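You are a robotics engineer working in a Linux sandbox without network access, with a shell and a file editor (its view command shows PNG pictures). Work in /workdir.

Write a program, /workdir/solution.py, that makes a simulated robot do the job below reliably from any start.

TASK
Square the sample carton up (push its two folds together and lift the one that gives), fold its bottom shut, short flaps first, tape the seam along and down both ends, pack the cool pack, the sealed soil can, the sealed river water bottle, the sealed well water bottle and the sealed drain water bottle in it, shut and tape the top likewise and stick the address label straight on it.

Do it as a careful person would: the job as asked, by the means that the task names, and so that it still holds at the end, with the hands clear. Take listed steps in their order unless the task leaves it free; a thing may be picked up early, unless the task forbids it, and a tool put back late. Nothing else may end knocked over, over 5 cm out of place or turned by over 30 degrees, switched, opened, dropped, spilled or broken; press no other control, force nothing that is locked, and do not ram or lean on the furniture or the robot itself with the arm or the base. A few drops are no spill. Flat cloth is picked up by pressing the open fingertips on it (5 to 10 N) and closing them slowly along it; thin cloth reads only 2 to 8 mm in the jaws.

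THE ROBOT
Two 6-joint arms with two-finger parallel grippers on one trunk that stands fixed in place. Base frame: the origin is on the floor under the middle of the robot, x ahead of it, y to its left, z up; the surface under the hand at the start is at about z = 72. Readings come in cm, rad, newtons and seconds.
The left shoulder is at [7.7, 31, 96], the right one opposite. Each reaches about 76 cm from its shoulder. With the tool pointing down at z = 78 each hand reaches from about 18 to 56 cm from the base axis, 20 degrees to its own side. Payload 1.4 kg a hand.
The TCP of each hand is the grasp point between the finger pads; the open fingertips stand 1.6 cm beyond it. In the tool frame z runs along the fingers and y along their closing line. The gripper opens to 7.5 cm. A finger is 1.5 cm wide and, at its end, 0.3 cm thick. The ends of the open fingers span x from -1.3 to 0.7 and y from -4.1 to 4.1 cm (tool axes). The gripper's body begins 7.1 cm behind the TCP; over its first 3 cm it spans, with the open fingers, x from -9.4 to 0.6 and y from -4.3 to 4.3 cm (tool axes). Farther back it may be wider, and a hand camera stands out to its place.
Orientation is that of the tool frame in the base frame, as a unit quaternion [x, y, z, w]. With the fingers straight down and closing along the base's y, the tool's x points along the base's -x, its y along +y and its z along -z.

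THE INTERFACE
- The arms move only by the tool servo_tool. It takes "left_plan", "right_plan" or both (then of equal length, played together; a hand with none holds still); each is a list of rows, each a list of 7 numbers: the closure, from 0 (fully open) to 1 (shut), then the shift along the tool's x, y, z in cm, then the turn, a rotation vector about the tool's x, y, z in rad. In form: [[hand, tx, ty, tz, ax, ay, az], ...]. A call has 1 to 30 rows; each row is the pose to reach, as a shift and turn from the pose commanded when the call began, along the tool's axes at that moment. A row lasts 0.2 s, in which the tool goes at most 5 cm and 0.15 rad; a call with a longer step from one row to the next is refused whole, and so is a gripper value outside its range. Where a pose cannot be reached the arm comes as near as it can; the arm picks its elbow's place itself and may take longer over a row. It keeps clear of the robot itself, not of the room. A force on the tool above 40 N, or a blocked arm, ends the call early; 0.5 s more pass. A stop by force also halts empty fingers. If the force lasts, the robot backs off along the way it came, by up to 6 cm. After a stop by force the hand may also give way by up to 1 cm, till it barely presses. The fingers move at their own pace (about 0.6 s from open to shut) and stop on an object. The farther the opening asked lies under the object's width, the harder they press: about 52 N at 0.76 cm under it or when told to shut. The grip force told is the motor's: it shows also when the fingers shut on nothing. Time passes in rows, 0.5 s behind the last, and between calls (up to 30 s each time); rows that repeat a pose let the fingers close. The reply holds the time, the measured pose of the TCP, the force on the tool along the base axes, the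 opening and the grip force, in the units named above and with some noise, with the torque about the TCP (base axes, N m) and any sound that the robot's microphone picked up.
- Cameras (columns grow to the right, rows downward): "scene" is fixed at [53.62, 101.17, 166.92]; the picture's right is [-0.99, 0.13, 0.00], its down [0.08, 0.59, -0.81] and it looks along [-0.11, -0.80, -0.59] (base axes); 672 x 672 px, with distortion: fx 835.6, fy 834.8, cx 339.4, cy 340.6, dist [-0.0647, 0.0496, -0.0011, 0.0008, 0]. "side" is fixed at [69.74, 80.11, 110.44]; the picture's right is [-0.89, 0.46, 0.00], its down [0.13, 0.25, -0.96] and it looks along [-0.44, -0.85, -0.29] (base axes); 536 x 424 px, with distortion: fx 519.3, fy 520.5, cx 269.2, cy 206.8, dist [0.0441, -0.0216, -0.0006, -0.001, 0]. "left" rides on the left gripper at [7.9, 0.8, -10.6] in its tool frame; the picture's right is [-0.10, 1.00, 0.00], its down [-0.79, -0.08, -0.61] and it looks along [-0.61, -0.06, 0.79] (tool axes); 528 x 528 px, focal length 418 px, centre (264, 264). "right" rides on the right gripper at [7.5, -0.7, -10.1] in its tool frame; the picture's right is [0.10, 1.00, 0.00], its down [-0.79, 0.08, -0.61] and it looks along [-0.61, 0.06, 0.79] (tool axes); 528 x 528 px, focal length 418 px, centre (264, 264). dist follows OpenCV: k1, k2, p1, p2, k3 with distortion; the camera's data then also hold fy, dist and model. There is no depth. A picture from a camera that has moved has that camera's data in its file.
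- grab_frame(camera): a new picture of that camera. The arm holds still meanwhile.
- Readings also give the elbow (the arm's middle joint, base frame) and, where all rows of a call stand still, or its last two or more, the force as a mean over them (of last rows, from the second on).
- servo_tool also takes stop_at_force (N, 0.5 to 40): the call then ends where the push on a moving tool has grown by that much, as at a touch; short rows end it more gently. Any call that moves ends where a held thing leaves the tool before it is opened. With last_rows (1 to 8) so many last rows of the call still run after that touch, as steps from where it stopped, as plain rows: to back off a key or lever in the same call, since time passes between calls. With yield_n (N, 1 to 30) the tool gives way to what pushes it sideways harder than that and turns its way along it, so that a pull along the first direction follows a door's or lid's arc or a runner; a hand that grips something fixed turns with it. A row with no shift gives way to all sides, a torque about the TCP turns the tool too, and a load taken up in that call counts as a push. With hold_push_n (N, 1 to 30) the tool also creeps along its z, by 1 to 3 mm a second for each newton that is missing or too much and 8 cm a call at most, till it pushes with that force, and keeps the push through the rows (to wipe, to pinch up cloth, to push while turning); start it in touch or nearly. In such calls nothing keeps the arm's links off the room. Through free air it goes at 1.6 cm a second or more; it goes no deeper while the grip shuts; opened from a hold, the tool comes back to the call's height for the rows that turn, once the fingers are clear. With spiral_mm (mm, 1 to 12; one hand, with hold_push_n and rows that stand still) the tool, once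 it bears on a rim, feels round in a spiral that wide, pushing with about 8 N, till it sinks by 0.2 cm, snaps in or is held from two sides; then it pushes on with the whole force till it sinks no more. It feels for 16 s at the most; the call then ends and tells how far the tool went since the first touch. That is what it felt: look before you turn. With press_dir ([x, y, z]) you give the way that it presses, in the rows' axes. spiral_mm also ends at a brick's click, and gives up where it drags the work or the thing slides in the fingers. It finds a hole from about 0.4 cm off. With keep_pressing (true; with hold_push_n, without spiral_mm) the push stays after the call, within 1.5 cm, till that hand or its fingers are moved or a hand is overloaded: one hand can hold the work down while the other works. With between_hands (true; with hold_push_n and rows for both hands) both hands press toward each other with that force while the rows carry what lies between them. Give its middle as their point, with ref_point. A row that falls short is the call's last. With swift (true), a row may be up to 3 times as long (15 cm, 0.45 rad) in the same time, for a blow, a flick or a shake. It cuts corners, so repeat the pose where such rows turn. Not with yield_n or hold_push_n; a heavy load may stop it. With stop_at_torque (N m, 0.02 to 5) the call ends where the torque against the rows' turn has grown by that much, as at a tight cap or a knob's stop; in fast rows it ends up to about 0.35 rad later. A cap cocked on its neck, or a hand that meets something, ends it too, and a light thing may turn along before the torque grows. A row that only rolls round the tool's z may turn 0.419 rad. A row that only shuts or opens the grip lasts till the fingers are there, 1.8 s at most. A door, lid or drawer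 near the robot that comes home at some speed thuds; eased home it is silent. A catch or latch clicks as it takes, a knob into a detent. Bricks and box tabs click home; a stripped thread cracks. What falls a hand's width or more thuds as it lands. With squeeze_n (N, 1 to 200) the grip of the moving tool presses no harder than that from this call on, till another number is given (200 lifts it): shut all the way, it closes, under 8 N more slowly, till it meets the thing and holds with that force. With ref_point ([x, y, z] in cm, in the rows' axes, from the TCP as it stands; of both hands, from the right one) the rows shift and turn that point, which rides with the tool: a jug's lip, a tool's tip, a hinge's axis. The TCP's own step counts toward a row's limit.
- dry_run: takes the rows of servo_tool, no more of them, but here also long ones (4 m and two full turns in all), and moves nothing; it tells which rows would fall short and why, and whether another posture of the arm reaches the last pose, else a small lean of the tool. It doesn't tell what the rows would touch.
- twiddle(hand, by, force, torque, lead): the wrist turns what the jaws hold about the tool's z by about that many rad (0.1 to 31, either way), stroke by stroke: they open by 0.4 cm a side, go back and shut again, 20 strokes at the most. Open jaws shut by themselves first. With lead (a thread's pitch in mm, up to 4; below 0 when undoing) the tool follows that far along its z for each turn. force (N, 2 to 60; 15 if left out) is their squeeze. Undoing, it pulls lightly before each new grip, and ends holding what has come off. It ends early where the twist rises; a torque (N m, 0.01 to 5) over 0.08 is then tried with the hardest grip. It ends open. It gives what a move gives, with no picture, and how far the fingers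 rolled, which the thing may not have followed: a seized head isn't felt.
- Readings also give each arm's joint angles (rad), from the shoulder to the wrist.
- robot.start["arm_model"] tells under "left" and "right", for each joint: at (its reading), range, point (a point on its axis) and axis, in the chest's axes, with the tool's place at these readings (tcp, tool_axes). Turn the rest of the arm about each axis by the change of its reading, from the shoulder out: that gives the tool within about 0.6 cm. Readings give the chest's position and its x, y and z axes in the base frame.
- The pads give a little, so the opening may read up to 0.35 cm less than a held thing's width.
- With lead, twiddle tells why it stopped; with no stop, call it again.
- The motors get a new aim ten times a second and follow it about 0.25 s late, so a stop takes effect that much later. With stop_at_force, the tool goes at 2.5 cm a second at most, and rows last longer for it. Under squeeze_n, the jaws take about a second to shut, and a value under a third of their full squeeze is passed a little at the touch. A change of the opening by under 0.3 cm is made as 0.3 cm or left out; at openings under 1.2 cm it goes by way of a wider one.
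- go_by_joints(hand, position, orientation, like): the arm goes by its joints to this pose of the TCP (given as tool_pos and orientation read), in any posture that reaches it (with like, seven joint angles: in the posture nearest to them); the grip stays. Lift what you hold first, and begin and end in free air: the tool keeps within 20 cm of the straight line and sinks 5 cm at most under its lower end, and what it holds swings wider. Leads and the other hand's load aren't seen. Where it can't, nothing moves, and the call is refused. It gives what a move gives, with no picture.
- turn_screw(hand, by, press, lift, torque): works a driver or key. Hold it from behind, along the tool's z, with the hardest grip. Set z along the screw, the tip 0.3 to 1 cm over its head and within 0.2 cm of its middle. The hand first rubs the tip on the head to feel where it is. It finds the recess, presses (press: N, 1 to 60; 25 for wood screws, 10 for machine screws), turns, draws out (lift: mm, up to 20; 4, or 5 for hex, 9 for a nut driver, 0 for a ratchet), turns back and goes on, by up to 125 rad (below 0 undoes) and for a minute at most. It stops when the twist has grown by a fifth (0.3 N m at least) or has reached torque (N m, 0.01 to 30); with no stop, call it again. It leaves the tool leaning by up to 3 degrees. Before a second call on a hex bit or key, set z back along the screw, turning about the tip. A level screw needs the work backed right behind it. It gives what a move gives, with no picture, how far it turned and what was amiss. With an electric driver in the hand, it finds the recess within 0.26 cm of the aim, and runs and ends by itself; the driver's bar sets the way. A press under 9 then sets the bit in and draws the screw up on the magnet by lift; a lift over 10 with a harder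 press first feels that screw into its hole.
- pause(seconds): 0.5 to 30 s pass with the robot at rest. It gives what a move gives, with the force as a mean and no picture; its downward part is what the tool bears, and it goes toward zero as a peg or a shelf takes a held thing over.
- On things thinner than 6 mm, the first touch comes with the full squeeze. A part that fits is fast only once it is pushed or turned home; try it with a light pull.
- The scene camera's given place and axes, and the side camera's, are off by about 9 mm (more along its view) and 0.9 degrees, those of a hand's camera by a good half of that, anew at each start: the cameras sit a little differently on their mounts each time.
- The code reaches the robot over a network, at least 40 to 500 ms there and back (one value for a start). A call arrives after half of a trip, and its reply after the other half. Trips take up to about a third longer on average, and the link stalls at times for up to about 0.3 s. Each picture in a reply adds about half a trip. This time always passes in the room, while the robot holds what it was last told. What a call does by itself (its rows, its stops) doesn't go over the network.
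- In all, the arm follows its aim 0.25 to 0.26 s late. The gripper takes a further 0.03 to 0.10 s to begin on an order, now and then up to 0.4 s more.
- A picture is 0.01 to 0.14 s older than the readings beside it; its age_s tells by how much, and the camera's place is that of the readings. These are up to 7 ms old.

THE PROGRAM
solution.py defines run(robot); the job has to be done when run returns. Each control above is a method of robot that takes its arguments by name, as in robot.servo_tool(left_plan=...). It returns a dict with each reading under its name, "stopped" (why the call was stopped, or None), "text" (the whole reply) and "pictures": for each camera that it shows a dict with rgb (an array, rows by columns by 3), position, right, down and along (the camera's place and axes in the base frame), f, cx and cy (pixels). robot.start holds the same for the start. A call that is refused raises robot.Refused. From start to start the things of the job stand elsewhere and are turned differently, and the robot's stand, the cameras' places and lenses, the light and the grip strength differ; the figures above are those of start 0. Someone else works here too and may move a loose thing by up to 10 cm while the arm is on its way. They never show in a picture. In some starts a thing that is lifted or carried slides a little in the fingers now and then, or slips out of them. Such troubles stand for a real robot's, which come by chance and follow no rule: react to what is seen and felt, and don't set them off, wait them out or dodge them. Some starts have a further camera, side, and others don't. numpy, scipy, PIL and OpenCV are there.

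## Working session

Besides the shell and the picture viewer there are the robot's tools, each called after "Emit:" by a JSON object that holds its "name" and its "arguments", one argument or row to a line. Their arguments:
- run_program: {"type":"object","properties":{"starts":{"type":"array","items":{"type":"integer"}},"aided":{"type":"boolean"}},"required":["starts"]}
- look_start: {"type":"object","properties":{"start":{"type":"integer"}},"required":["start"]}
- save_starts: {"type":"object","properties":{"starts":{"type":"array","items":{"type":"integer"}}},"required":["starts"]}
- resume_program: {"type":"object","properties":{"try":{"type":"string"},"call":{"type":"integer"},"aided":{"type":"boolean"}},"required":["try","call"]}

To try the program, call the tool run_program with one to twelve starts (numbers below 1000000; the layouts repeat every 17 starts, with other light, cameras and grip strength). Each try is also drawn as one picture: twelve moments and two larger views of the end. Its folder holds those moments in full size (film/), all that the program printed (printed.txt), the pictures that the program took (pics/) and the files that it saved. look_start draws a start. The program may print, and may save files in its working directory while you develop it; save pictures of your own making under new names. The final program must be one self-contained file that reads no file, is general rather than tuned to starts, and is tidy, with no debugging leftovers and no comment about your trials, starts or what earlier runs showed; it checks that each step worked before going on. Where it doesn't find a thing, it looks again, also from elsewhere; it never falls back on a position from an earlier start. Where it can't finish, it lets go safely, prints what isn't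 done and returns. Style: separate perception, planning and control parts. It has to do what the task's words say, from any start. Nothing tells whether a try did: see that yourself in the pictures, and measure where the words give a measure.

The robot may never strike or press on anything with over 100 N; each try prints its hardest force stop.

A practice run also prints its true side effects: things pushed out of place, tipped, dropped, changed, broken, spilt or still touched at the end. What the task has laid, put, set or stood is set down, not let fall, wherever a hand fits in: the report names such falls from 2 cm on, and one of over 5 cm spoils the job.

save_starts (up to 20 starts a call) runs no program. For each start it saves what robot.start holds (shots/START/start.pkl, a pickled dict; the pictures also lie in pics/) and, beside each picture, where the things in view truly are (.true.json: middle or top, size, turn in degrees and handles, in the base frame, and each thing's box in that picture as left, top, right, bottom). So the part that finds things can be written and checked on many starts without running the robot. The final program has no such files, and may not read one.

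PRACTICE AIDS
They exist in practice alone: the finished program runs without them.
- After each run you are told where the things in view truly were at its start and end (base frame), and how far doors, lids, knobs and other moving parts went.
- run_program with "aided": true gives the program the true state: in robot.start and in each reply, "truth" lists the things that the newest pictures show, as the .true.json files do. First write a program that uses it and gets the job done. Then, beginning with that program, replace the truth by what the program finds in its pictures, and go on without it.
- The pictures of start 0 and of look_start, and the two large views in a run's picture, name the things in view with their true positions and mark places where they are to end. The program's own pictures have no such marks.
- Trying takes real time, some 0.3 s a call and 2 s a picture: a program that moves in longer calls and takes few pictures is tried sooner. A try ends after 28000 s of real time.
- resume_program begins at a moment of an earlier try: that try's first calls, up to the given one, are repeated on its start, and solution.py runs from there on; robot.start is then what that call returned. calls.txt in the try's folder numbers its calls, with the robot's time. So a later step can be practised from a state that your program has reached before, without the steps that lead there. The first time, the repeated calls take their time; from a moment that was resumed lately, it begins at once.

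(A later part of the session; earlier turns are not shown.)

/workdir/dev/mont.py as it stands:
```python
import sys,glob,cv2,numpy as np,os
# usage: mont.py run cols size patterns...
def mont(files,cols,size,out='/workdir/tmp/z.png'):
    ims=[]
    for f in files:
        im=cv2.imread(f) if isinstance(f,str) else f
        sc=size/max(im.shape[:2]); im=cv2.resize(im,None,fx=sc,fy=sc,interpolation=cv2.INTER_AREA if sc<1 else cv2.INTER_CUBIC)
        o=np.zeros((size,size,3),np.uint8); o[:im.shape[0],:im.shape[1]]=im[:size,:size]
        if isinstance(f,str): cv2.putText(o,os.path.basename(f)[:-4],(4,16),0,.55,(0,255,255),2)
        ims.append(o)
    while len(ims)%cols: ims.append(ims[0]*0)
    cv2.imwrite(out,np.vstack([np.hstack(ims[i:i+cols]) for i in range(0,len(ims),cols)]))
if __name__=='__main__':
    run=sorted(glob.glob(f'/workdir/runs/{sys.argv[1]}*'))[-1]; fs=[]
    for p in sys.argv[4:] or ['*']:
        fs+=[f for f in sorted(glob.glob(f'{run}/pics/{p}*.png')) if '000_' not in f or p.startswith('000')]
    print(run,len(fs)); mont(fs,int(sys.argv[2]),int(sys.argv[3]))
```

Emit:
{"name": "resume_program", "arguments": {
  "try": "044_start7",
  "call": 201,
  "aided": true
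}}

```text
start 7: the program ran to its end; ended at 388 s after 7 calls; force stops 0; side effects: none; picture: runs/047_start7/film.png
truly, at the start (base frame, cm): sample carton middle [36.3, 14.1, 72.2], turned -70.0 degrees; cool pack middle [31.0, 35.9, 73.2], turned -28.0 degrees; sample carton inside top [32.1, 12.6, 80.3], turned -70.0 degrees; sealed soil can middle [43.6, 46.7, 73.6], turned -84.0 degrees; sealed river water bottle middle [56.0, 19.3, 75.8], turned 133.0 degrees; sealed well water bottle middle [48.2, 33.5, 75.8], turned 167.0 degrees; sealed drain water bottle middle [55.4, 54.7, 75.8], turned 44.0 degrees; address label middle [58.8, 42.0, 79.5], turned -82.0 degrees; red tape gun middle [44.2, -27.6, 74.9], turned 10.0 degrees; sample carton right bottom flap middle [34.6, -7.2, 72.5], turned to -0.0 degrees (shut 90.0, open 0.0); sample carton back bottom flap middle [33.1, -4.0, 73.1], turned to 0.0 degrees (shut 90.0, open 0.0); sample carton right wall middle [42.9, -4.3, 72.5], turned to 2.0 degrees (shut 90.0, open 0.0); sample carton back wall middle [41.7, -1.0, 73.1], turned to 178.0 degrees (shut 90.0, open 0.0)
truly, at the end (base frame, cm): sample carton middle [32.5, -9.9, 85.1], turned -51.0 degrees; cool pack middle [31.0, 35.9, 73.2], turned -28.0 degrees; sample carton inside top [38.9, -4.8, 89.6], turned -51.0 degrees; sealed soil can middle [43.6, 46.7, 73.6], turned -84.0 degrees; sealed river water bottle middle [56.0, 19.3, 75.8], turned 133.0 degrees; sealed well water bottle middle [48.2, 33.5, 75.8], turned 167.0 degrees; sealed drain water bottle middle [55.4, 54.7, 75.8], turned 44.0 degrees; address label middle [58.8, 42.0, 79.5], turned -82.0 degrees; label feeder middle [61.4, 42.4, 75.7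], turned -82.0 degrees; red tape gun middle [40.8, -38.6, 74.9], turned -75.0 degrees; sample carton right bottom flap middle [43.7, -10.7, 89.8], turned to 89.8 degrees (shut 90.0, open 0.0); sample carton right top flap middle [46.2, -13.9, 76.4], turned to 0.4 degrees (shut 90.0, open 0.0); sample carton front bottom flap middle [35.7, -7.3, 90.2], turned to 89.5 degrees (shut 90.0, open 0.0); sample carton front top flap middle [32.6, -9.8, 76.0], turned to 1.4 degrees (shut 90.0, open 0.0); sample carton back bottom flap middle [42.1, -2.2, 90.2], turned to 90.1 degrees (shut 90.0, open 0.0); sample carton back wall middle [45.3, 0.3, 85.1], turned to 90.1 degrees (shut 90.0, open 0.0)
truly, parts that move: sample carton right bottom flap turns from 90 (shut) to 0 (open) degrees: -0 at the start, -0 to 89.8 on the way, 89.8 at the end; sample carton back bottom flap turns from 90 (shut) to 0 (open) degrees: 0 at the start, 0 to 90.1 on the way, 90.1 at the end; sample carton right wall turns from 90 (shut) to 0 (open) degrees: 2 at the start, 2 to 2 on the way, 2 at the end; sample carton back wall turns from 90 (shut) to 0 (open) degrees: 178 at the start, 90.1 to 178 on the way, 90.1 at the end; sample carton left wall turns from 90 (shut) to 0 (open) degrees: 89.9 at the start, 89.9 to 89.9 on the way, 89.9 at the end; sample carton left bottom flap turns from 90 (shut) to 0 (open) degrees: 89.8 at the start, 89.8 to 89.8 on the way, 89.8 at the end; sample carton left top flap turns from 90 (shut) to 0 (open) degrees: -1 at the start, -1 to -1 on the way, -1 at the end; sample carton front bottom flap turns from 90 (shut) to 0 (open) degrees: 89.5 at the start, 89.5 to 89.5 on the way, 89.5 at the end
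```

```bash
cd /workdir; dev/lg | grep -v pic; python3 dev/mont.py 0 3 500
```

```text
/workdir/runs/047_start7
resumed 044 201 t 370.9 370.9
[58.8 42.  79.5] -82.0
   view margin 5.1
#202  L p53,40,88 e0.0,0.1,-0.1 a0 F-4,-3,0 g7.4 
#203  L p53,44,87 e0.2,0.0,-0.1 a0 F-1,-1,1 g7.4 
   view margin 4.0
#205  L p48,40,84 e-0.0,-0.1,-0.3 a0 F0,0,-1 g7.4 
   view margin 1.9
#207  L p52,37,83 e0.0,-0.1,0.1 a0 F-3,2,0 g7.4 
/workdir/runs/047_start7 3
```

View /workdir/tmp/z.png

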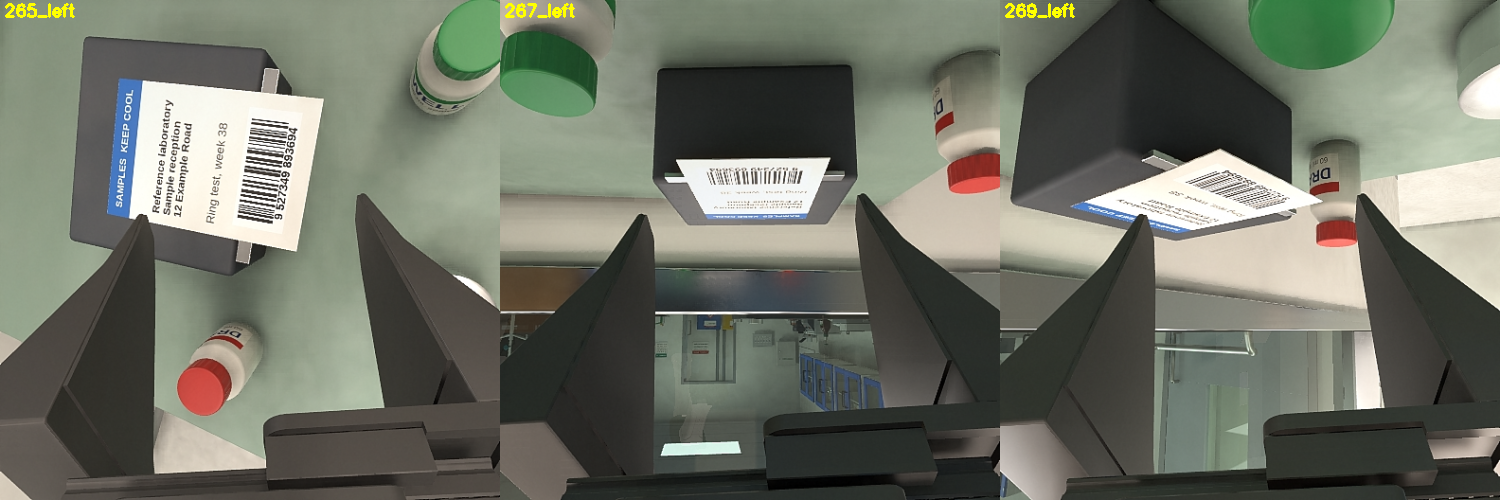

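```bash
cd /workdir; ls; ls dev; wc -l dev/*.py
```

```text
dev
pics
runs
shots
solution.py
start0
tmp
__pycache__
arm.py
base.py
col.py
crop.py
ctl.py
dry.py
exp.py
fold.py
gun.py
kin.py
lg
mont.py
resume.txt
  184 dev/arm.py
   36 dev/base.py
   32 dev/col.py
    7 dev/crop.py
  143 dev/ctl.py
   25 dev/dry.py
    5 dev/exp.py
   30 dev/fold.py
   22 dev/gun.py
   51 dev/kin.py
   17 dev/mont.py
  552 total
```

```bash
cd /workdir; cat dev/arm.py
```

```text
from col import *
import os, glob, time
np.set_printoptions(precision=2,suppress=True,linewidth=200)
HANDS=('left','right'); rad=math.radians; O=np.zeros(3); TIP=np.array([0.1,0,1.6])
KJ=np.array([80,80,80,10,10,10.]); STICK=np.radians([.3,.55,.5,.35,.5,.45])
class Short(Exception): pass
def D(a): return np.array([math.cos(rad(a)),math.sin(rad(a)),0])
def ang(v): return math.degrees(math.atan2(v[1],v[0]))
def wrap(a): return (a+180)%360-180
def rotvec(R): return Rot.from_matrix(R).as_rotvec()
def aim(head,psi,roll=0): return frame(D(head)*math.cos(rad(psi))-Z*math.sin(rad(psi)),y=D(head+90))@rz(rad(roll))
def jac(h,q):
    p,R,_=fk(h,q); J=np.zeros((6,6))
    for i in range(6):
        d=np.zeros(6); d[i]=1e-5; p2,R2,_=fk(h,q+d); E=R2@R.T; J[:3,i]=(p2-p)/1e-3; J[3:,i]=np.array([E[2,1],E[0,2],E[1,0]])/1e-5
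    return J
class Goal:
    """TCP pose, finger gap (None: as it is) and the wrench exerted there"""
    def __init__(s,p,R,gap=None,W=np.zeros(6)): s.p=np.array(p,float); s.R=R; s.gap=gap; s.W=W
    def shift(s,d): return Goal(s.p+d,s.R,s.gap,s.W)
    def jaws(s,gap): return Goal(s.p,s.R,gap,s.W)
    def slack(s): return Goal(s.p,s.R,s.gap)
    def push(s,F,M=O,at=TIP): return Goal(s.p,s.R,s.gap,np.r_[F,np.cross(s.R@at/100,F)+M])
    def back(s,d): return s.shift(-d*s.R[:,2])
def tip(pt,R,gap=None,off=TIP): return Goal(np.asarray(pt,float)-R@off,R,gap)
class Bot:
    def __init__(s,robot):
        s.robot=robot; s.r=robot.start; s.n=0; s.truth={}; s.mem={}; s.heard=[]
        s.cmd={h:s.pose(h) for h in HANDS}; s.goal={h:Goal(*s.pose(h),7.5) for h in HANDS}
        s.slip={h:np.zeros(6) for h in HANDS}; s.load={h:(0,O) for h in HANDS}; s.bias={h:np.zeros(6) for h in HANDS}
        s.pics={c:Cam(p) for c,p in s.r.get('pictures',{}).items()}
        s._truth(s.r)
        if s.r.get('t',0)>0.01 or 't' not in s.r: s.restore()
    KEEP=('cmd','goal','slip','load','bias','mem','truth')
    def restore(s):
        tr,call=open('/workdir/dev/resume.txt').read().split()
        st=pickle.load(open(glob.glob(f'/workdir/runs/{tr}*/state/{call}.pkl')[0],'rb')); s.n=int(call)
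        if isinstance(st,dict): s.__dict__.update(st)
        else:
            s.cmd,g,s.mem,s.r,s.truth=st; s.goal={h:Goal(*s.cmd[h],7.5*(1-g[h])) for h in HANDS}
        s.last_truth=s.r.get('truth',[]); print('resumed',tr,call,'t',s.r['t'],s.robot.start.get('t'))
    def _truth(s,r):
        if 'truth' in r: s.last_truth=r['truth']
        for x in r.get('truth',[]): s.truth[x['name'].replace('sample ','').replace('sealed ','')]=x
    def save(s):
        os.makedirs('state',exist_ok=True)
        pickle.dump({**{k:getattr(s,k) for k in s.KEEP},'r':{k:v for k,v in s.r.items() if k!='pictures'}},open(f'state/{s.n}.pkl','wb'))
    def call(s,name,**k):
        s.save(); s.n+=1
        r=getattr(s.robot,name)(**k); s._truth(r)
        if 'left_tool_pos' in r: s.r=r
        return r
    def pose(s,h): return np.array(s.r[h+'_tool_pos']),Rot.from_quat(s.r[h+'_orientation']).as_matrix()
    def point(s,h,off=TIP): p,R=s.pose(h); return p+R@off
    def force(s,h): return np.array(s.r.get(h+'_mean force',s.r[h+'_force']))
    def gap(s,h): return s.r[h+'_finger_gap']
    def look(s,c,tag=''):
        r=s.call('grab_frame',camera=c); s.pics[c]=Cam(r['pictures'][c]); print(f'#{s.n} pic {c} {tag}'); return s.pics[c]
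    def report(s,tag,hands,r):
        out=[]
        for h in hands:
            p,R=s.pose(h); g=s.goal[h]; f=lambda v,n=1:','.join(f'{x:.{n}f}' for x in v)
            out.append(f"{h[0].upper()} p{f(p,0)} e{f(p-g.p)} a{np.degrees(np.linalg.norm(rotvec(R@g.R.T))):.0f} F{f(s.force(h),0)} g{s.gap(h):.1f}")
        x=[l[:150] for l in r['text'].split('\n') if not l.startswith(('t:','stops so far','stopped in','left_','right_','chest','left joints allow','right joints allow'))]
        print(f"#{s.n} {tag}",' | '.join(out),r['stopped'] or '',*x)
    def command(s,h,g,last):
        """the pose to ask for so that the soft arm rests at g; last: the joint angles of the goal before"""
        q=ik(h,g.p,g.R)[0]; w,com=s.load[h]; W=g.W+np.r_[w*Z,np.cross(g.R@com/100,w*Z)]
        s.slip[h]=np.clip(s.slip[h]+(q-last)/rad(.4),-1,1)
        qc=q+(jac(h,q).T@W/KJ if W.any() else 0)+STICK*s.slip[h]+s.bias[h]
        return fk(h,np.clip(qc,LO+.01,HI-.01))[:2],q
    def play(s,paths,tag='',**opt):
        """paths: hand -> goals, one a row"""
        rows={h:[] for h in paths}; q={h:ik(h,s.goal[h].p,s.goal[h].R)[0] for h in paths}; cur={h:s.cmd[h] for h in paths}
        for i in range(len(next(iter(paths.values())))):
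            nx={}
            for h in paths: nx[h],q[h]=s.command(h,paths[h][i],q[h])
            d={h:rotvec(cur[h][1].T@nx[h][1]) for h in paths}
            n=max(1,*(math.ceil(max(np.linalg.norm(nx[h][0]-cur[h][0])/4.5,np.linalg.norm(d[h])/.14)) for h in paths))
            for h in paths: rows[h]+=[(cur[h][0]+(nx[h][0]-cur[h][0])*j/n,cur[h][1]@rv(d[h]*j/n),paths[h][i]) for j in range(1,n+1)]
            cur=nx
        for a in range(0,len(rows[h]),30):
            k={}
            for h,pl in rows.items():
                cp,cR=s.cmd[h]
                k[h+'_plan']=[[float(np.clip(1-g.gap/7.5,0,1))]+(cR.T@(p-cp)).tolist()+rotvec(cR.T@R).tolist() for p,R,g in pl[a:a+30]]
            r=s.call('servo_tool',**k,**opt)
            for h,pl in rows.items(): p,R,s.goal[h]=pl[a:a+30][-1]; s.cmd[h]=(p,R)
            s.report(tag,list(paths),r)
            if r['stopped'] or any('out of reach' in x for x in r):
                for h in paths: s.cmd[h]=s.pose(h); s.goal[h]=Goal(*s.pose(h),s.goal[h].gap)
                if not ('stop_at_force' in opt or s.mem.get('lenient')): raise Short()
                return False
        return True
    def move(s,tag='',v=2.0,w=0.12,df=3.,hold=1,opt=None,**goals):
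        """goals: hand=[way points]; both hands keep step"""
        goals={h:(g if isinstance(g,list) else [g]) for h,g in goals.items()}
        cur={h:s.goal[h] for h in goals}; paths={h:[] for h in goals}
        for i in range(max(map(len,goals.values()))):
            nx={}; n=1
            for h,g in goals.items():
                t=g[min(i,len(g)-1)]; c=cur[h]; nx[h]=t if t.gap is not None else t.jaws(c.gap)
                n=max(n,math.ceil(max(np.linalg.norm(t.p-c.p)/v,np.linalg.norm(rotvec(c.R.T@t.R))/w,np.linalg.norm(t.W[:3]-c.W[:3])/df)-1e-6))
            for h in goals:
                a,b=cur[h],nx[h]; d=rotvec(a.R.T@b.R)
                paths[h]+=[Goal(a.p+(b.p-a.p)*t,a.R@rv(d*t),a.gap+(b.gap-a.gap)*t,a.W+(b.W-a.W)*t) for t in np.arange(1,n+1)/n]
            cur=nx
        for h in goals: paths[h]+=[paths[h][-1]]*hold
        return s.play(paths,tag,**(opt or {}))
    def swing(s,tag='',hold=1,step=.11,**goals):
        """straight in joint space"""
        qs={h:(ik(h,s.goal[h].p,s.goal[h].R)[0],ik(h,g.p,g.R)[0]) for h,g in goals.items()}
        n=max(1,*(math.ceil(np.abs(b-a).max()/step) for a,b in qs.values())); paths={}
        for h,(a,b) in qs.items():
            g=goals[h]; paths[h]=[Goal(*fk(h,a+(b-a)*min(1,j/n))[:2],s.goal[h].gap if g.gap is None else g.gap) for j in range(1,n+1+hold)]
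        return s.play(paths,tag)
    def jaws(s,h,gap,hold=2,**opt): return s.play({h:[s.goal[h].jaws(gap)]*(1+hold)},'grip',**opt)
    def trim(s,*hands):
        """in free air: learn the arm's sag from where it has come to rest"""
        for h in hands: s.bias[h]=s.bias[h]+ik(h,s.goal[h].p,s.goal[h].R)[0]-ik(h,*s.pose(h))[0]
def things(b): return {x['name'].replace('sample ','').replace('sealed ',''):x for x in b.last_truth}
def fresh(b,flaps=True):
    t=things(b); c=t.get('carton') or b.truth['carton']; s=f"   T {c['centre']} yaw {c['yaw']:.0f} tilt {c['tilt']}{'' if 'carton' in t else ' (old)'} |"
    for k,x in sorted(t.items()):
        if 'now' in x and (flaps or 'wall' in k):
            w=k.split()[1:]; s+=' '+w[0][0].upper()+w[1][0]+f"={x['now']:.0f}"
    print(s)
def tube(b):
    t={k:np.array(x['centre']) for k,x in things(b).items() if 'centre' in x}
    f,k,l,r=(t.get('carton'+n) for n in ('',' back wall',' left wall',' right wall'))
    c=(f+k)/2 if f is not None and k is not None else (l+r)/2
    a=(r-c if r is not None else c-l); s=(k-c if k is not None else c-f)
    return c,unit(a),unit(s)
def chk(h,goals,gap=0):
    out=[]
    for g in goals:
        S,m=spheres(h,g.p,g.R,gap); out.append(f'{float(m):.2f}/{float(self_clear(S)):.0f}')
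    print('   chk',h,' '.join(out))
class Box:
    def __init__(s,c,yaw,H): s.c=np.array([c[0],c[1],72.]); s.yaw=yaw; s.u=D(yaw); s.v=D(yaw+90); s.H=H
    def at(s,a,b,z): return s.c+a*s.u+b*s.v+z*Z
    def of(s,p): d=p-s.c; return np.array([d@s.u,d@s.v,d[2]])
def box_truth(b,H):
    c,a,s=tube(b); y=ang(a); y=(y+180)%180-180; x=Box(c,y,H); print('   box',x.c[:2],round(y,1),'shear',round((ang(s)-ang(a))%180)); return x
ROLLER=np.array([14.15,-5.05,0])
def gun_pose(roller,t,phi,cant=0):
    f=rad(phi); gx=-math.sin(f)*t-math.cos(f)*Z; gz=np.cross(Z,t); G=rv(t*rad(cant))@np.array([gx,np.cross(gz,gx),gz]).T
    return roller-G@ROLLER,G
def gun_goal(gr,roller,t,phi,F=O):
    c,G=gun_pose(roller,t,phi); return Goal(c+G@gr[0],G@gr[1]).push(F,at=gr[1].T@(ROLLER-gr[0]))
def groll(b,x,gr,h='right'):
    p,R=b.pose(h); G=R@gr[1].T; c=p-G@gr[0]; r=x.of(c+G@ROLLER); t=-x.u
    print(f'     roller {r.round(1)} phi{math.degrees(math.atan2(-G[:,0]@t,-G[2,0])):.0f} cant{math.degrees(math.asin(G[2,2])):.0f} yaw{math.degrees(math.asin(G[:,2]@t)):.0f}', *[(np.array(g['centre'])-c).round(1) for g in b.last_truth if 'gun' in g['name']])
    return r
GUN=np.array([[x,-1.7,0,1.9] for x in (-14,-11,-8,-5)]+[[3.3+3.2*math.cos(a),.9+3.2*math.sin(a),z,2.3] for a in np.arange(8)*math.pi/4 for z in (-1,1)]+[[x,y,z,1.5] for x,y in ((14.15,-5.05),(12.8,-3.2),(10.5,-3)) for z in (-1.6,1.6)])
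def gun_spheres(gr,g): G=g.R@gr[1].T; return g.p-G@gr[0]+GUN[:,:3]@G.T
def gap_between(A,ra,B,rb): return (np.linalg.norm(A[...,:,None,:]-B[...,None,:,:],axis=-1)-ra[:,None]-rb).min((-1,-2))
TABLE=box([40,0,67],[200,200,5])
LOCAL=np.vstack([FING[:,:3],FING[:,:3]*[1,-1,1],BODY[:,:3]])
NEAR=np.r_[np.linalg.norm(LOCAL-TIP,axis=1),np.full(len(RAD)-NH,20.)]
def aims(heads,psis,rolls): return [(a,b,c) for a in heads for b in psis for c in rolls]
def margin(h,p,R,work=(),room=(),gap=0.,other=None,why=False):
    """smallest clearance (cm) of the arm; the fingertips may touch the work"""
    S,m=spheres(h,p,R,gap); far=NEAR>2.4; k=np.clip(NEAR[far]/10,.3,1)
    c={'ik':m*12,'self':self_clear(S)-2,'table':((S[...,far,2]-RAD[far]-72)/k).min(-1)}
    if len(work): c['work']=np.min([((sdf(o,S[...,far,:])-RAD[far])/k).min(-1) for o in work],0)
    if len(room): c['room']=clear(S,room)
    if other is not None: c['other']=gap_between(S,RAD,other[0],other[1])
    if why: return {k:round(float(v),1) for k,v in c.items()}
    return np.min(list(c.values()),0)
def choose(h,steps,cands,room=(),gap=0.,off=TIP,other=None,cap=3.,like=None):
    """steps: (tip point, turn applied to the tool or None, work obstacles); returns the best orientation"""
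    R0=np.array([aim(*c) for c in cands]); sc=np.full(len(R0),cap)
    for pt,Q,work in steps:
        R=R0 if Q is None else Q@R0; sc=np.minimum(sc,margin(h,pt-R@off,R,work,room,gap,other))
    like=np.mean(cands,0) if like is None else like
    i=int(np.argmax(sc-np.abs(np.array(cands)-like)@[1,1,.5]/150)); print('   choose',h,np.round(cands[i]),round(float(sc[i]),1))
    return R0[i]
def solid(x,z0,z1,a=11.7,b=8.2): return box(x.at(0,0,(z0+z1)/2),[a,b,(z1-z0)/2],rz(rad(x.yaw)))
CAMOFF={'left':(np.array([7.95,.77,-10.6]),frame([-.61,-.06,.79],x=[-.1,1,0])),'right':(np.array([7.9,-.77,-10.5]),frame([-.61,.06,.79],x=[.1,1,0]))}
def view(h,eye,target,up=0.2,room=(),gap=7.5):
    eye=np.array(eye,float); d=unit(np.asarray(target,float)-eye)
    R=np.array([frame(d,x=np.cross(d,Z)+[1e-4,0,0])@rz(rad(a))@rx(-up)@CAMOFF[h][1].T for a in range(0,360,10)]); p=eye-R@CAMOFF[h][0]
    m=margin(h,p,R,room=room,gap=gap); i=np.argmax(m); print('   view margin',round(m[i],1)); return Goal(p[i],R[i],gap)
```

```bash
cd /workdir; cat dev/kin.py dev/col.py dev/base.py; cat solution.py; cat dev/exp.py; cat dev/dry.py
```

```text
from base import *
BASE={'left':np.array([6.,30.,96.]),'right':np.array([6.,-30.,96.])}
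SGN={'left':-1,'right':1}
R0=np.array([[0,0,1.],[0,1,0],[-1,0,0]])
L1=26.4; L2=math.hypot(24.5,6); BEND=math.atan2(6,24.5); L3=7.4; TCP=np.array([4.4,0,16.63])
LO=np.array([-2.583,-1.536,0.035,-1.536,0.035,-2.059]); HI=np.array([3.019,2.059,3.054,1.536,3.107,2.059])
def rx(a): c,s=math.cos(a),math.sin(a); return np.array([[1,0,0],[0,c,-s],[0,s,c]])
def ry(a): c,s=math.cos(a),math.sin(a); return np.array([[c,0,s],[0,1,0],[-s,0,c]])
def rz(a): c,s=math.cos(a),math.sin(a); return np.array([[c,-s,0],[s,c,0],[0,0,1]])
def rv(v): return Rot.from_rotvec(v).as_matrix()
def fk(h,q):
    g=SGN[h]; A=rz(g*q[0]); S=BASE[h]+2*A[:,0]
    E=S+A@ry(q[1])@[0,0,L1]; P=E+A@ry(q[1]+q[2]-math.pi/2)@[24.5,0,6]
    B=A@ry(q[1]+q[2]-math.pi/2+q[3]); W=P+L3*B[:,0]
    R=B@rz(-g*(q[4]-math.pi/2))@rx(g*q[5])@R0
    return W+R@TCP,R,(S,E,P,W)
def ik(h,p,R):
    """vectorised; returns q (...,6), margin (...), points"""
    p=np.asarray(p,float); R=np.asarray(R,float); g=SGN[h]
    W=p-R@TCP; d=W-BASE[h]; yaw=np.arctan2(d[...,1],d[...,0])
    f=np.stack([np.cos(yaw),np.sin(yaw),0*yaw],-1); n=np.stack([-np.sin(yaw),np.cos(yaw),0*yaw],-1)
    z=np.broadcast_to(R[...,2],W.shape); x=np.broadcast_to(R[...,0],W.shape); y=np.broadcast_to(R[...,1],W.shape)
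    side=np.arcsin(np.clip((z*n).sum(-1),-1,1)); a=np.arctan2(-z[...,2],(z*f).sum(-1))
    a=np.where(a<-math.pi/2,a+2*math.pi,a)
    r=np.hypot(d[...,0],d[...,1])-2-L3*np.cos(a); hh=d[...,2]+L3*np.sin(a)
    D=np.hypot(r,hh); c=(D*D-L1*L1-L2*L2)/(2*L1*L2)
    e=np.arccos(np.clip(c,-1,1)); q2=np.arctan2(r,hh)-np.arctan2(L2*np.sin(e),L1+L2*np.cos(e)); q3=e+BEND
    q4=a-(q2+q3-math.pi/2)
    up=f*np.sin(a)[...,None]+np.array([0,0,1.])*np.cos(a)[...,None]
    roll=np.arctan2((y*up).sum(-1),-(x*up).sum(-1))
    q=np.stack([g*yaw,q2,q3,q4,math.pi/2-g*side,g*roll],-1)
    m=np.minimum(np.minimum(q-LO,HI-q).min(-1),(L1+L2-D)/10)
    S=BASE[h]+2*f; E=S+L1*(f*np.sin(q2)[...,None]+np.array([0,0,1.])*np.cos(q2)[...,None])
    P=W-L3*(f*np.cos(a)[...,None]-np.array([0,0,1.])*np.sin(a)[...,None])
    return q,m,(S,E,P,W)
def frame(z,x=None,y=None):
    z=unit(z)
    if y is not None: y=np.asarray(y,float); y=unit(y-z*(y@z)); x=np.cross(y,z)
    else: x=np.asarray(x,float); x=unit(x-z*(x@z)); y=np.cross(z,x)
    return np.array([x,y,z]).T
DOWN=np.array([[-1,0,0],[0,1,0],[0,0,-1.]])
if __name__=='__main__':
    for i in range(0,17,4):
        s=pickle.load(open(f'/workdir/shots/{i}/start.pkl','rb'))
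        for h in BASE:
            q=np.delete(s[h+'_joint angles'],2); p,R,_=fk(h,q)
            Rm=Rot.from_quat(s[h+'_orientation']).as_matrix()
            print(np.round(p-s[h+'_tool_pos'],2),np.round(Rot.from_matrix(R.T@Rm).as_rotvec(),3),np.round(ik(h,p,R)[0]-q,4))
    rng=np.random.default_rng(0)
    for k in range(6):
        h=['left','right'][k%2]; q=np.array([0,.6,1.5,0,1.57,0])+rng.uniform(-.9,.9,6); p,R,_=fk(h,q); print(np.round(ik(h,p,R)[0]-q,4))
from kin import *
Z=np.array([0,0,1.])
# x, y beyond the half gap, z, radius
FING=np.array([[.1,.2,1.15,.5],[-.1,.3,.2,.75],[-1.4,.3,-.3,.6],[-.3,.5,-1.2,1.],[-2.4,.5,-1.4,.9],[-.6,.9,-2.9,1.4],[-3,.8,-3,1.3],[-5.2,.8,-3.4,1.1],[-7.3,1.,-4.4,1.1],
 [-.8,1.4,-5,1.7],[-3.5,1.4,-5,1.7],[-6.2,1.4,-5.4,1.6],[-8.4,1.5,-5.2,1.3],[-.9,2.,-6.6,1.7],[-8,2.,-6.4,1.6]])
BODY=np.array([[x,y,-7.6,1.9] for x in (-1,-4.4,-7.8) for y in (-3,0,3)]+[[-8,0,-10.3,2],[-4.4,0,-11,3.1],[-4.4,0,-14,3.1],[-4.4,0,-17,3.3],[1,0,-12.2,.9],[4.5,0,-12.2,.9],[8.2,0,-12.,1.9]])
RAD=np.r_[FING[:,3],FING[:,3],BODY[:,3],[3.3,3.3,3.5,4.]+[3.2]*5+[4.5]+[3.3]*4]
NF=2*len(FING); NH=NF+len(BODY)
def spheres(h,p,R,gap=0.):
    p=np.asarray(p,float); q,m,(S,E,P,W)=ik(h,p,R); R=np.broadcast_to(R,W.shape+(3,))
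    f=FING[:,:3]+[0,gap/2,0]; loc=np.vstack([f,f*[1,-1,1],BODY[:,:3]])
    hand=np.broadcast_to(p,W.shape)[...,None,:]+np.einsum('...ij,kj->...ki',R,loc)
    d=(W-P)/L3; n=unit(np.cross(Z,S-BASE[h])); up=np.cross(d,n); fa=unit(P-E); K=E+6*unit(np.cross(fa,n)*24.5+fa*6)
    arm=[W+3.5*up,W+6.5*up,(W+P)/2+2*up,P]+[P+(K-P)*t for t in (.2,.4,.6,.8,1)]+[E]+[E+(S-E)*t for t in (.2,.4,.6,.8)]
    return np.concatenate([hand,np.stack(arm,-2)],-2),m
def box(c,half,R=np.eye(3)): return ('box',np.array(c,float),np.array(half,float),R)
def cyl(c,r,z0,z1): return ('cyl',np.array([c[0],c[1],(z0+z1)/2]),np.array([r,(z1-z0)/2]),None)
def sdf(o,P):
    k,c,half,R=o
    d=np.abs((P-c)@R)-half if k=='box' else np.stack([np.hypot(P[...,0]-c[0],P[...,1]-c[1]),np.abs(P[...,2]-c[2])],-1)-half
    return np.linalg.norm(np.maximum(d,0),axis=-1)+np.minimum(d.max(-1),0)
BEAM=box([3.8,0,82.4],[11.9,43.3,2.6])
TRUNK=[BEAM,cyl([0,0],6.5,0,85),cyl([-3.5,0],2.5,85,170),cyl([6,30],4.5,85,99),cyl([6,-30],4.5,85,99)]
def clear(S,obs,sel=slice(None)):
    return np.min([(sdf(o,S[...,sel,:])-RAD[sel]).min(-1) for o in obs],0)
def self_clear(S): return np.minimum(clear(S,TRUNK[:3]),clear(S,TRUNK[3:],slice(0,NH+6)))
def pair_clear(A,B): return (np.linalg.norm(A[...,:,None,:]-B[...,None,:,:],axis=-1)-RAD[:,None]-RAD).min((-1,-2))
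def draw_box(im,c,o,col=(0,255,255)):
    _,cc,half,R=o; P=np.array([[x,y,z] for x in (-1,1) for y in (-1,1) for z in (-1,1)])*half@R.T+cc
    for i in range(8):
        for j in (1,2,4):
            if not i&j: cv2.polylines(im,[np.int32(c.proj(np.linspace(P[i],P[i|j],6)))],False,col,1)
import numpy as np, cv2, math, pickle, json
from scipy.spatial.transform import Rotation as Rot
def unit(v):
    v=np.asarray(v,float); return v/np.linalg.norm(v,axis=-1,keepdims=True)
class Cam:
    def __init__(s,p):
        s.rgb=p.get('rgb'); s.pos=np.array(p['position'],float)
        R=np.array([p['right'],p['down'],p['along']],float).T
        u,_,vt=np.linalg.svd(R); s.R=u@vt
        s.K=np.array([[p['f'],0,p['cx']],[0,p.get('fy',p['f']),p['cy']],[0,0,1.]])
        s.dist=np.array(p.get('dist',np.zeros(5)),float)
    def proj(s,P):
        P=np.asarray(P,float); q=(P-s.pos)@s.R
        x=q[...,0]/q[...,2]; y=q[...,1]/q[...,2]; k1,k2,p1,p2,k3=s.dist
        r2=x*x+y*y; g=1+r2*(k1+r2*(k2+r2*k3))
        xd=x*g+2*p1*x*y+p2*(r2+2*x*x); yd=y*g+p1*(r2+2*y*y)+2*p2*x*y
        return np.stack([s.K[0,0]*xd+s.K[0,2],s.K[1,1]*yd+s.K[1,2]],-1)
    def ray(s,uv):
        uv=np.asarray(uv,float); n=cv2.undistortPoints(uv.reshape(-1,1,2),s.K,s.dist).reshape(-1,2)
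        return (np.c_[n,np.ones(len(n))]@s.R.T).reshape(uv.shape[:-1]+(3,))
    def at_z(s,uv,z):
        d=s.ray(uv); return s.pos+d*((z-s.pos[2])/d[...,2:3])
def load(path):
    p=json.load(open(path+'.json')); p['rgb']=cv2.imread(path+'.png')[...,::-1]; return Cam(p)
def truth(i):
    t={}
    for c in ['scene','side','left','right']:
        try:
            for x in json.load(open(f'/workdir/shots/{i}/pics/000_{c}.true.json'))['things']: t[x['name']]=x
        except FileNotFoundError: pass
    return t
def ortho(cam,z,x0,x1,y0,y1,res):
    xs=np.arange(x1,x0,-res); ys=np.arange(y1,y0,-res)
    X,Y=np.meshgrid(xs,ys,indexing='ij'); P=np.stack([X,Y,X*0+z],-1)
    uv=cam.proj(P).astype(np.float32); uv[((P-cam.pos)@cam.R[:,2])<5]=-1
    return cv2.remap(np.ascontiguousarray(cam.rgb[...,::-1]),uv[...,0],uv[...,1],cv2.INTER_LINEAR)
import sys; sys.path.insert(0,'/workdir/dev')
import shutil
def run(robot):
    shutil.copy('/workdir/dev/exp.py','exp_copy.py')
    out=sys.stdout; sys.stdout=open('log.txt','w',buffering=1)
    import arm as ctl, exp
    b=ctl.Bot(robot)
    try: exp.main(b)
    except ctl.Short: b.look('scene'); print('ABORTED')
    except Exception: import traceback; print(traceback.format_exc()[-700:])
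    finally: b.save(); sys.stdout=out
from arm import *
def main(b):
    c=np.array(b.truth['address label']['centre']); a=b.truth['address label']['yaw']; e=D(a+90); s=D(a); print(c,a)
    for eye,tg in ((c-8*e+20*Z,c-3*e),(c-24*e+8*Z,c-5*e),(c-15*e+14*s+6*Z,c-4*e-Z)):
        b.swing(left=view('left',eye,tg,room=[box(c-5*Z,[9,9,5])])); b.look('left')
"""offline check of exp.main with an ideal robot"""
import sys; sys.path.insert(0,'/workdir/dev')
from arm import *
import arm, exp
class Fake:
    def __init__(s):
        tr,call=open('/workdir/dev/resume.txt').read().split()
        if call=='0': s.start=pickle.load(open(f'/workdir/shots/{tr}/start.pkl','rb')); s.start['truth']=list(truth(int(tr)).values())
        else:
            st=pickle.load(open(glob.glob(f'/workdir/runs/{tr}*/state/{call}.pkl')[0],'rb')); r,t=(st['r'],st['truth']) if isinstance(st,dict) else st[3:]; s.start=dict(r); s.start['truth']=list(t.values())
        s.r=dict(s.start)
    def __getattr__(s,n): return lambda **k:{**{k:v for k,v in s.r.items() if 'out of reach' not in k},'stopped':None,'text':''}
play=Bot.play
def checked(s,paths,tag='',**opt):
    n=len(next(iter(paths.values()))); S={}; o={}
    for h in HANDS:
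        gs=paths.get(h,[s.goal[h]]*n); X=[spheres(h,g.p,g.R,g.gap) for g in gs]; S[h]=np.array([x[0] for x in X])
        if h in paths: o[h[0]+'ik']=min(x[1] for x in X)*10; o[h[0]+'self']=self_clear(S[h]).min()-2; o[h[0]+'tab']=(S[h][...,2]-RAD).min()-71
        s.robot.r[h+'_tool_pos']=gs[-1].p; s.robot.r[h+'_orientation']=Rot.from_matrix(gs[-1].R).as_quat(); s.robot.r[h+'_finger_gap']=gs[-1].gap
    o['pair']=pair_clear(S['left'],S['right']).min(); w={k:round(float(v),1) for k,v in o.items() if v<1}
    if w: print(f'  WARN #{s.n+1} {tag}',w)
    return play(s,paths,tag,**opt)
Bot.play=checked; Bot.save=lambda s:0; Bot.report=lambda *a:0; Bot.look=lambda s,c,tag='':s.call('grab_frame') and None
exp.fresh=arm.fresh=lambda *a,**k:0
exp.main(Bot(Fake())); print('dry done')
```

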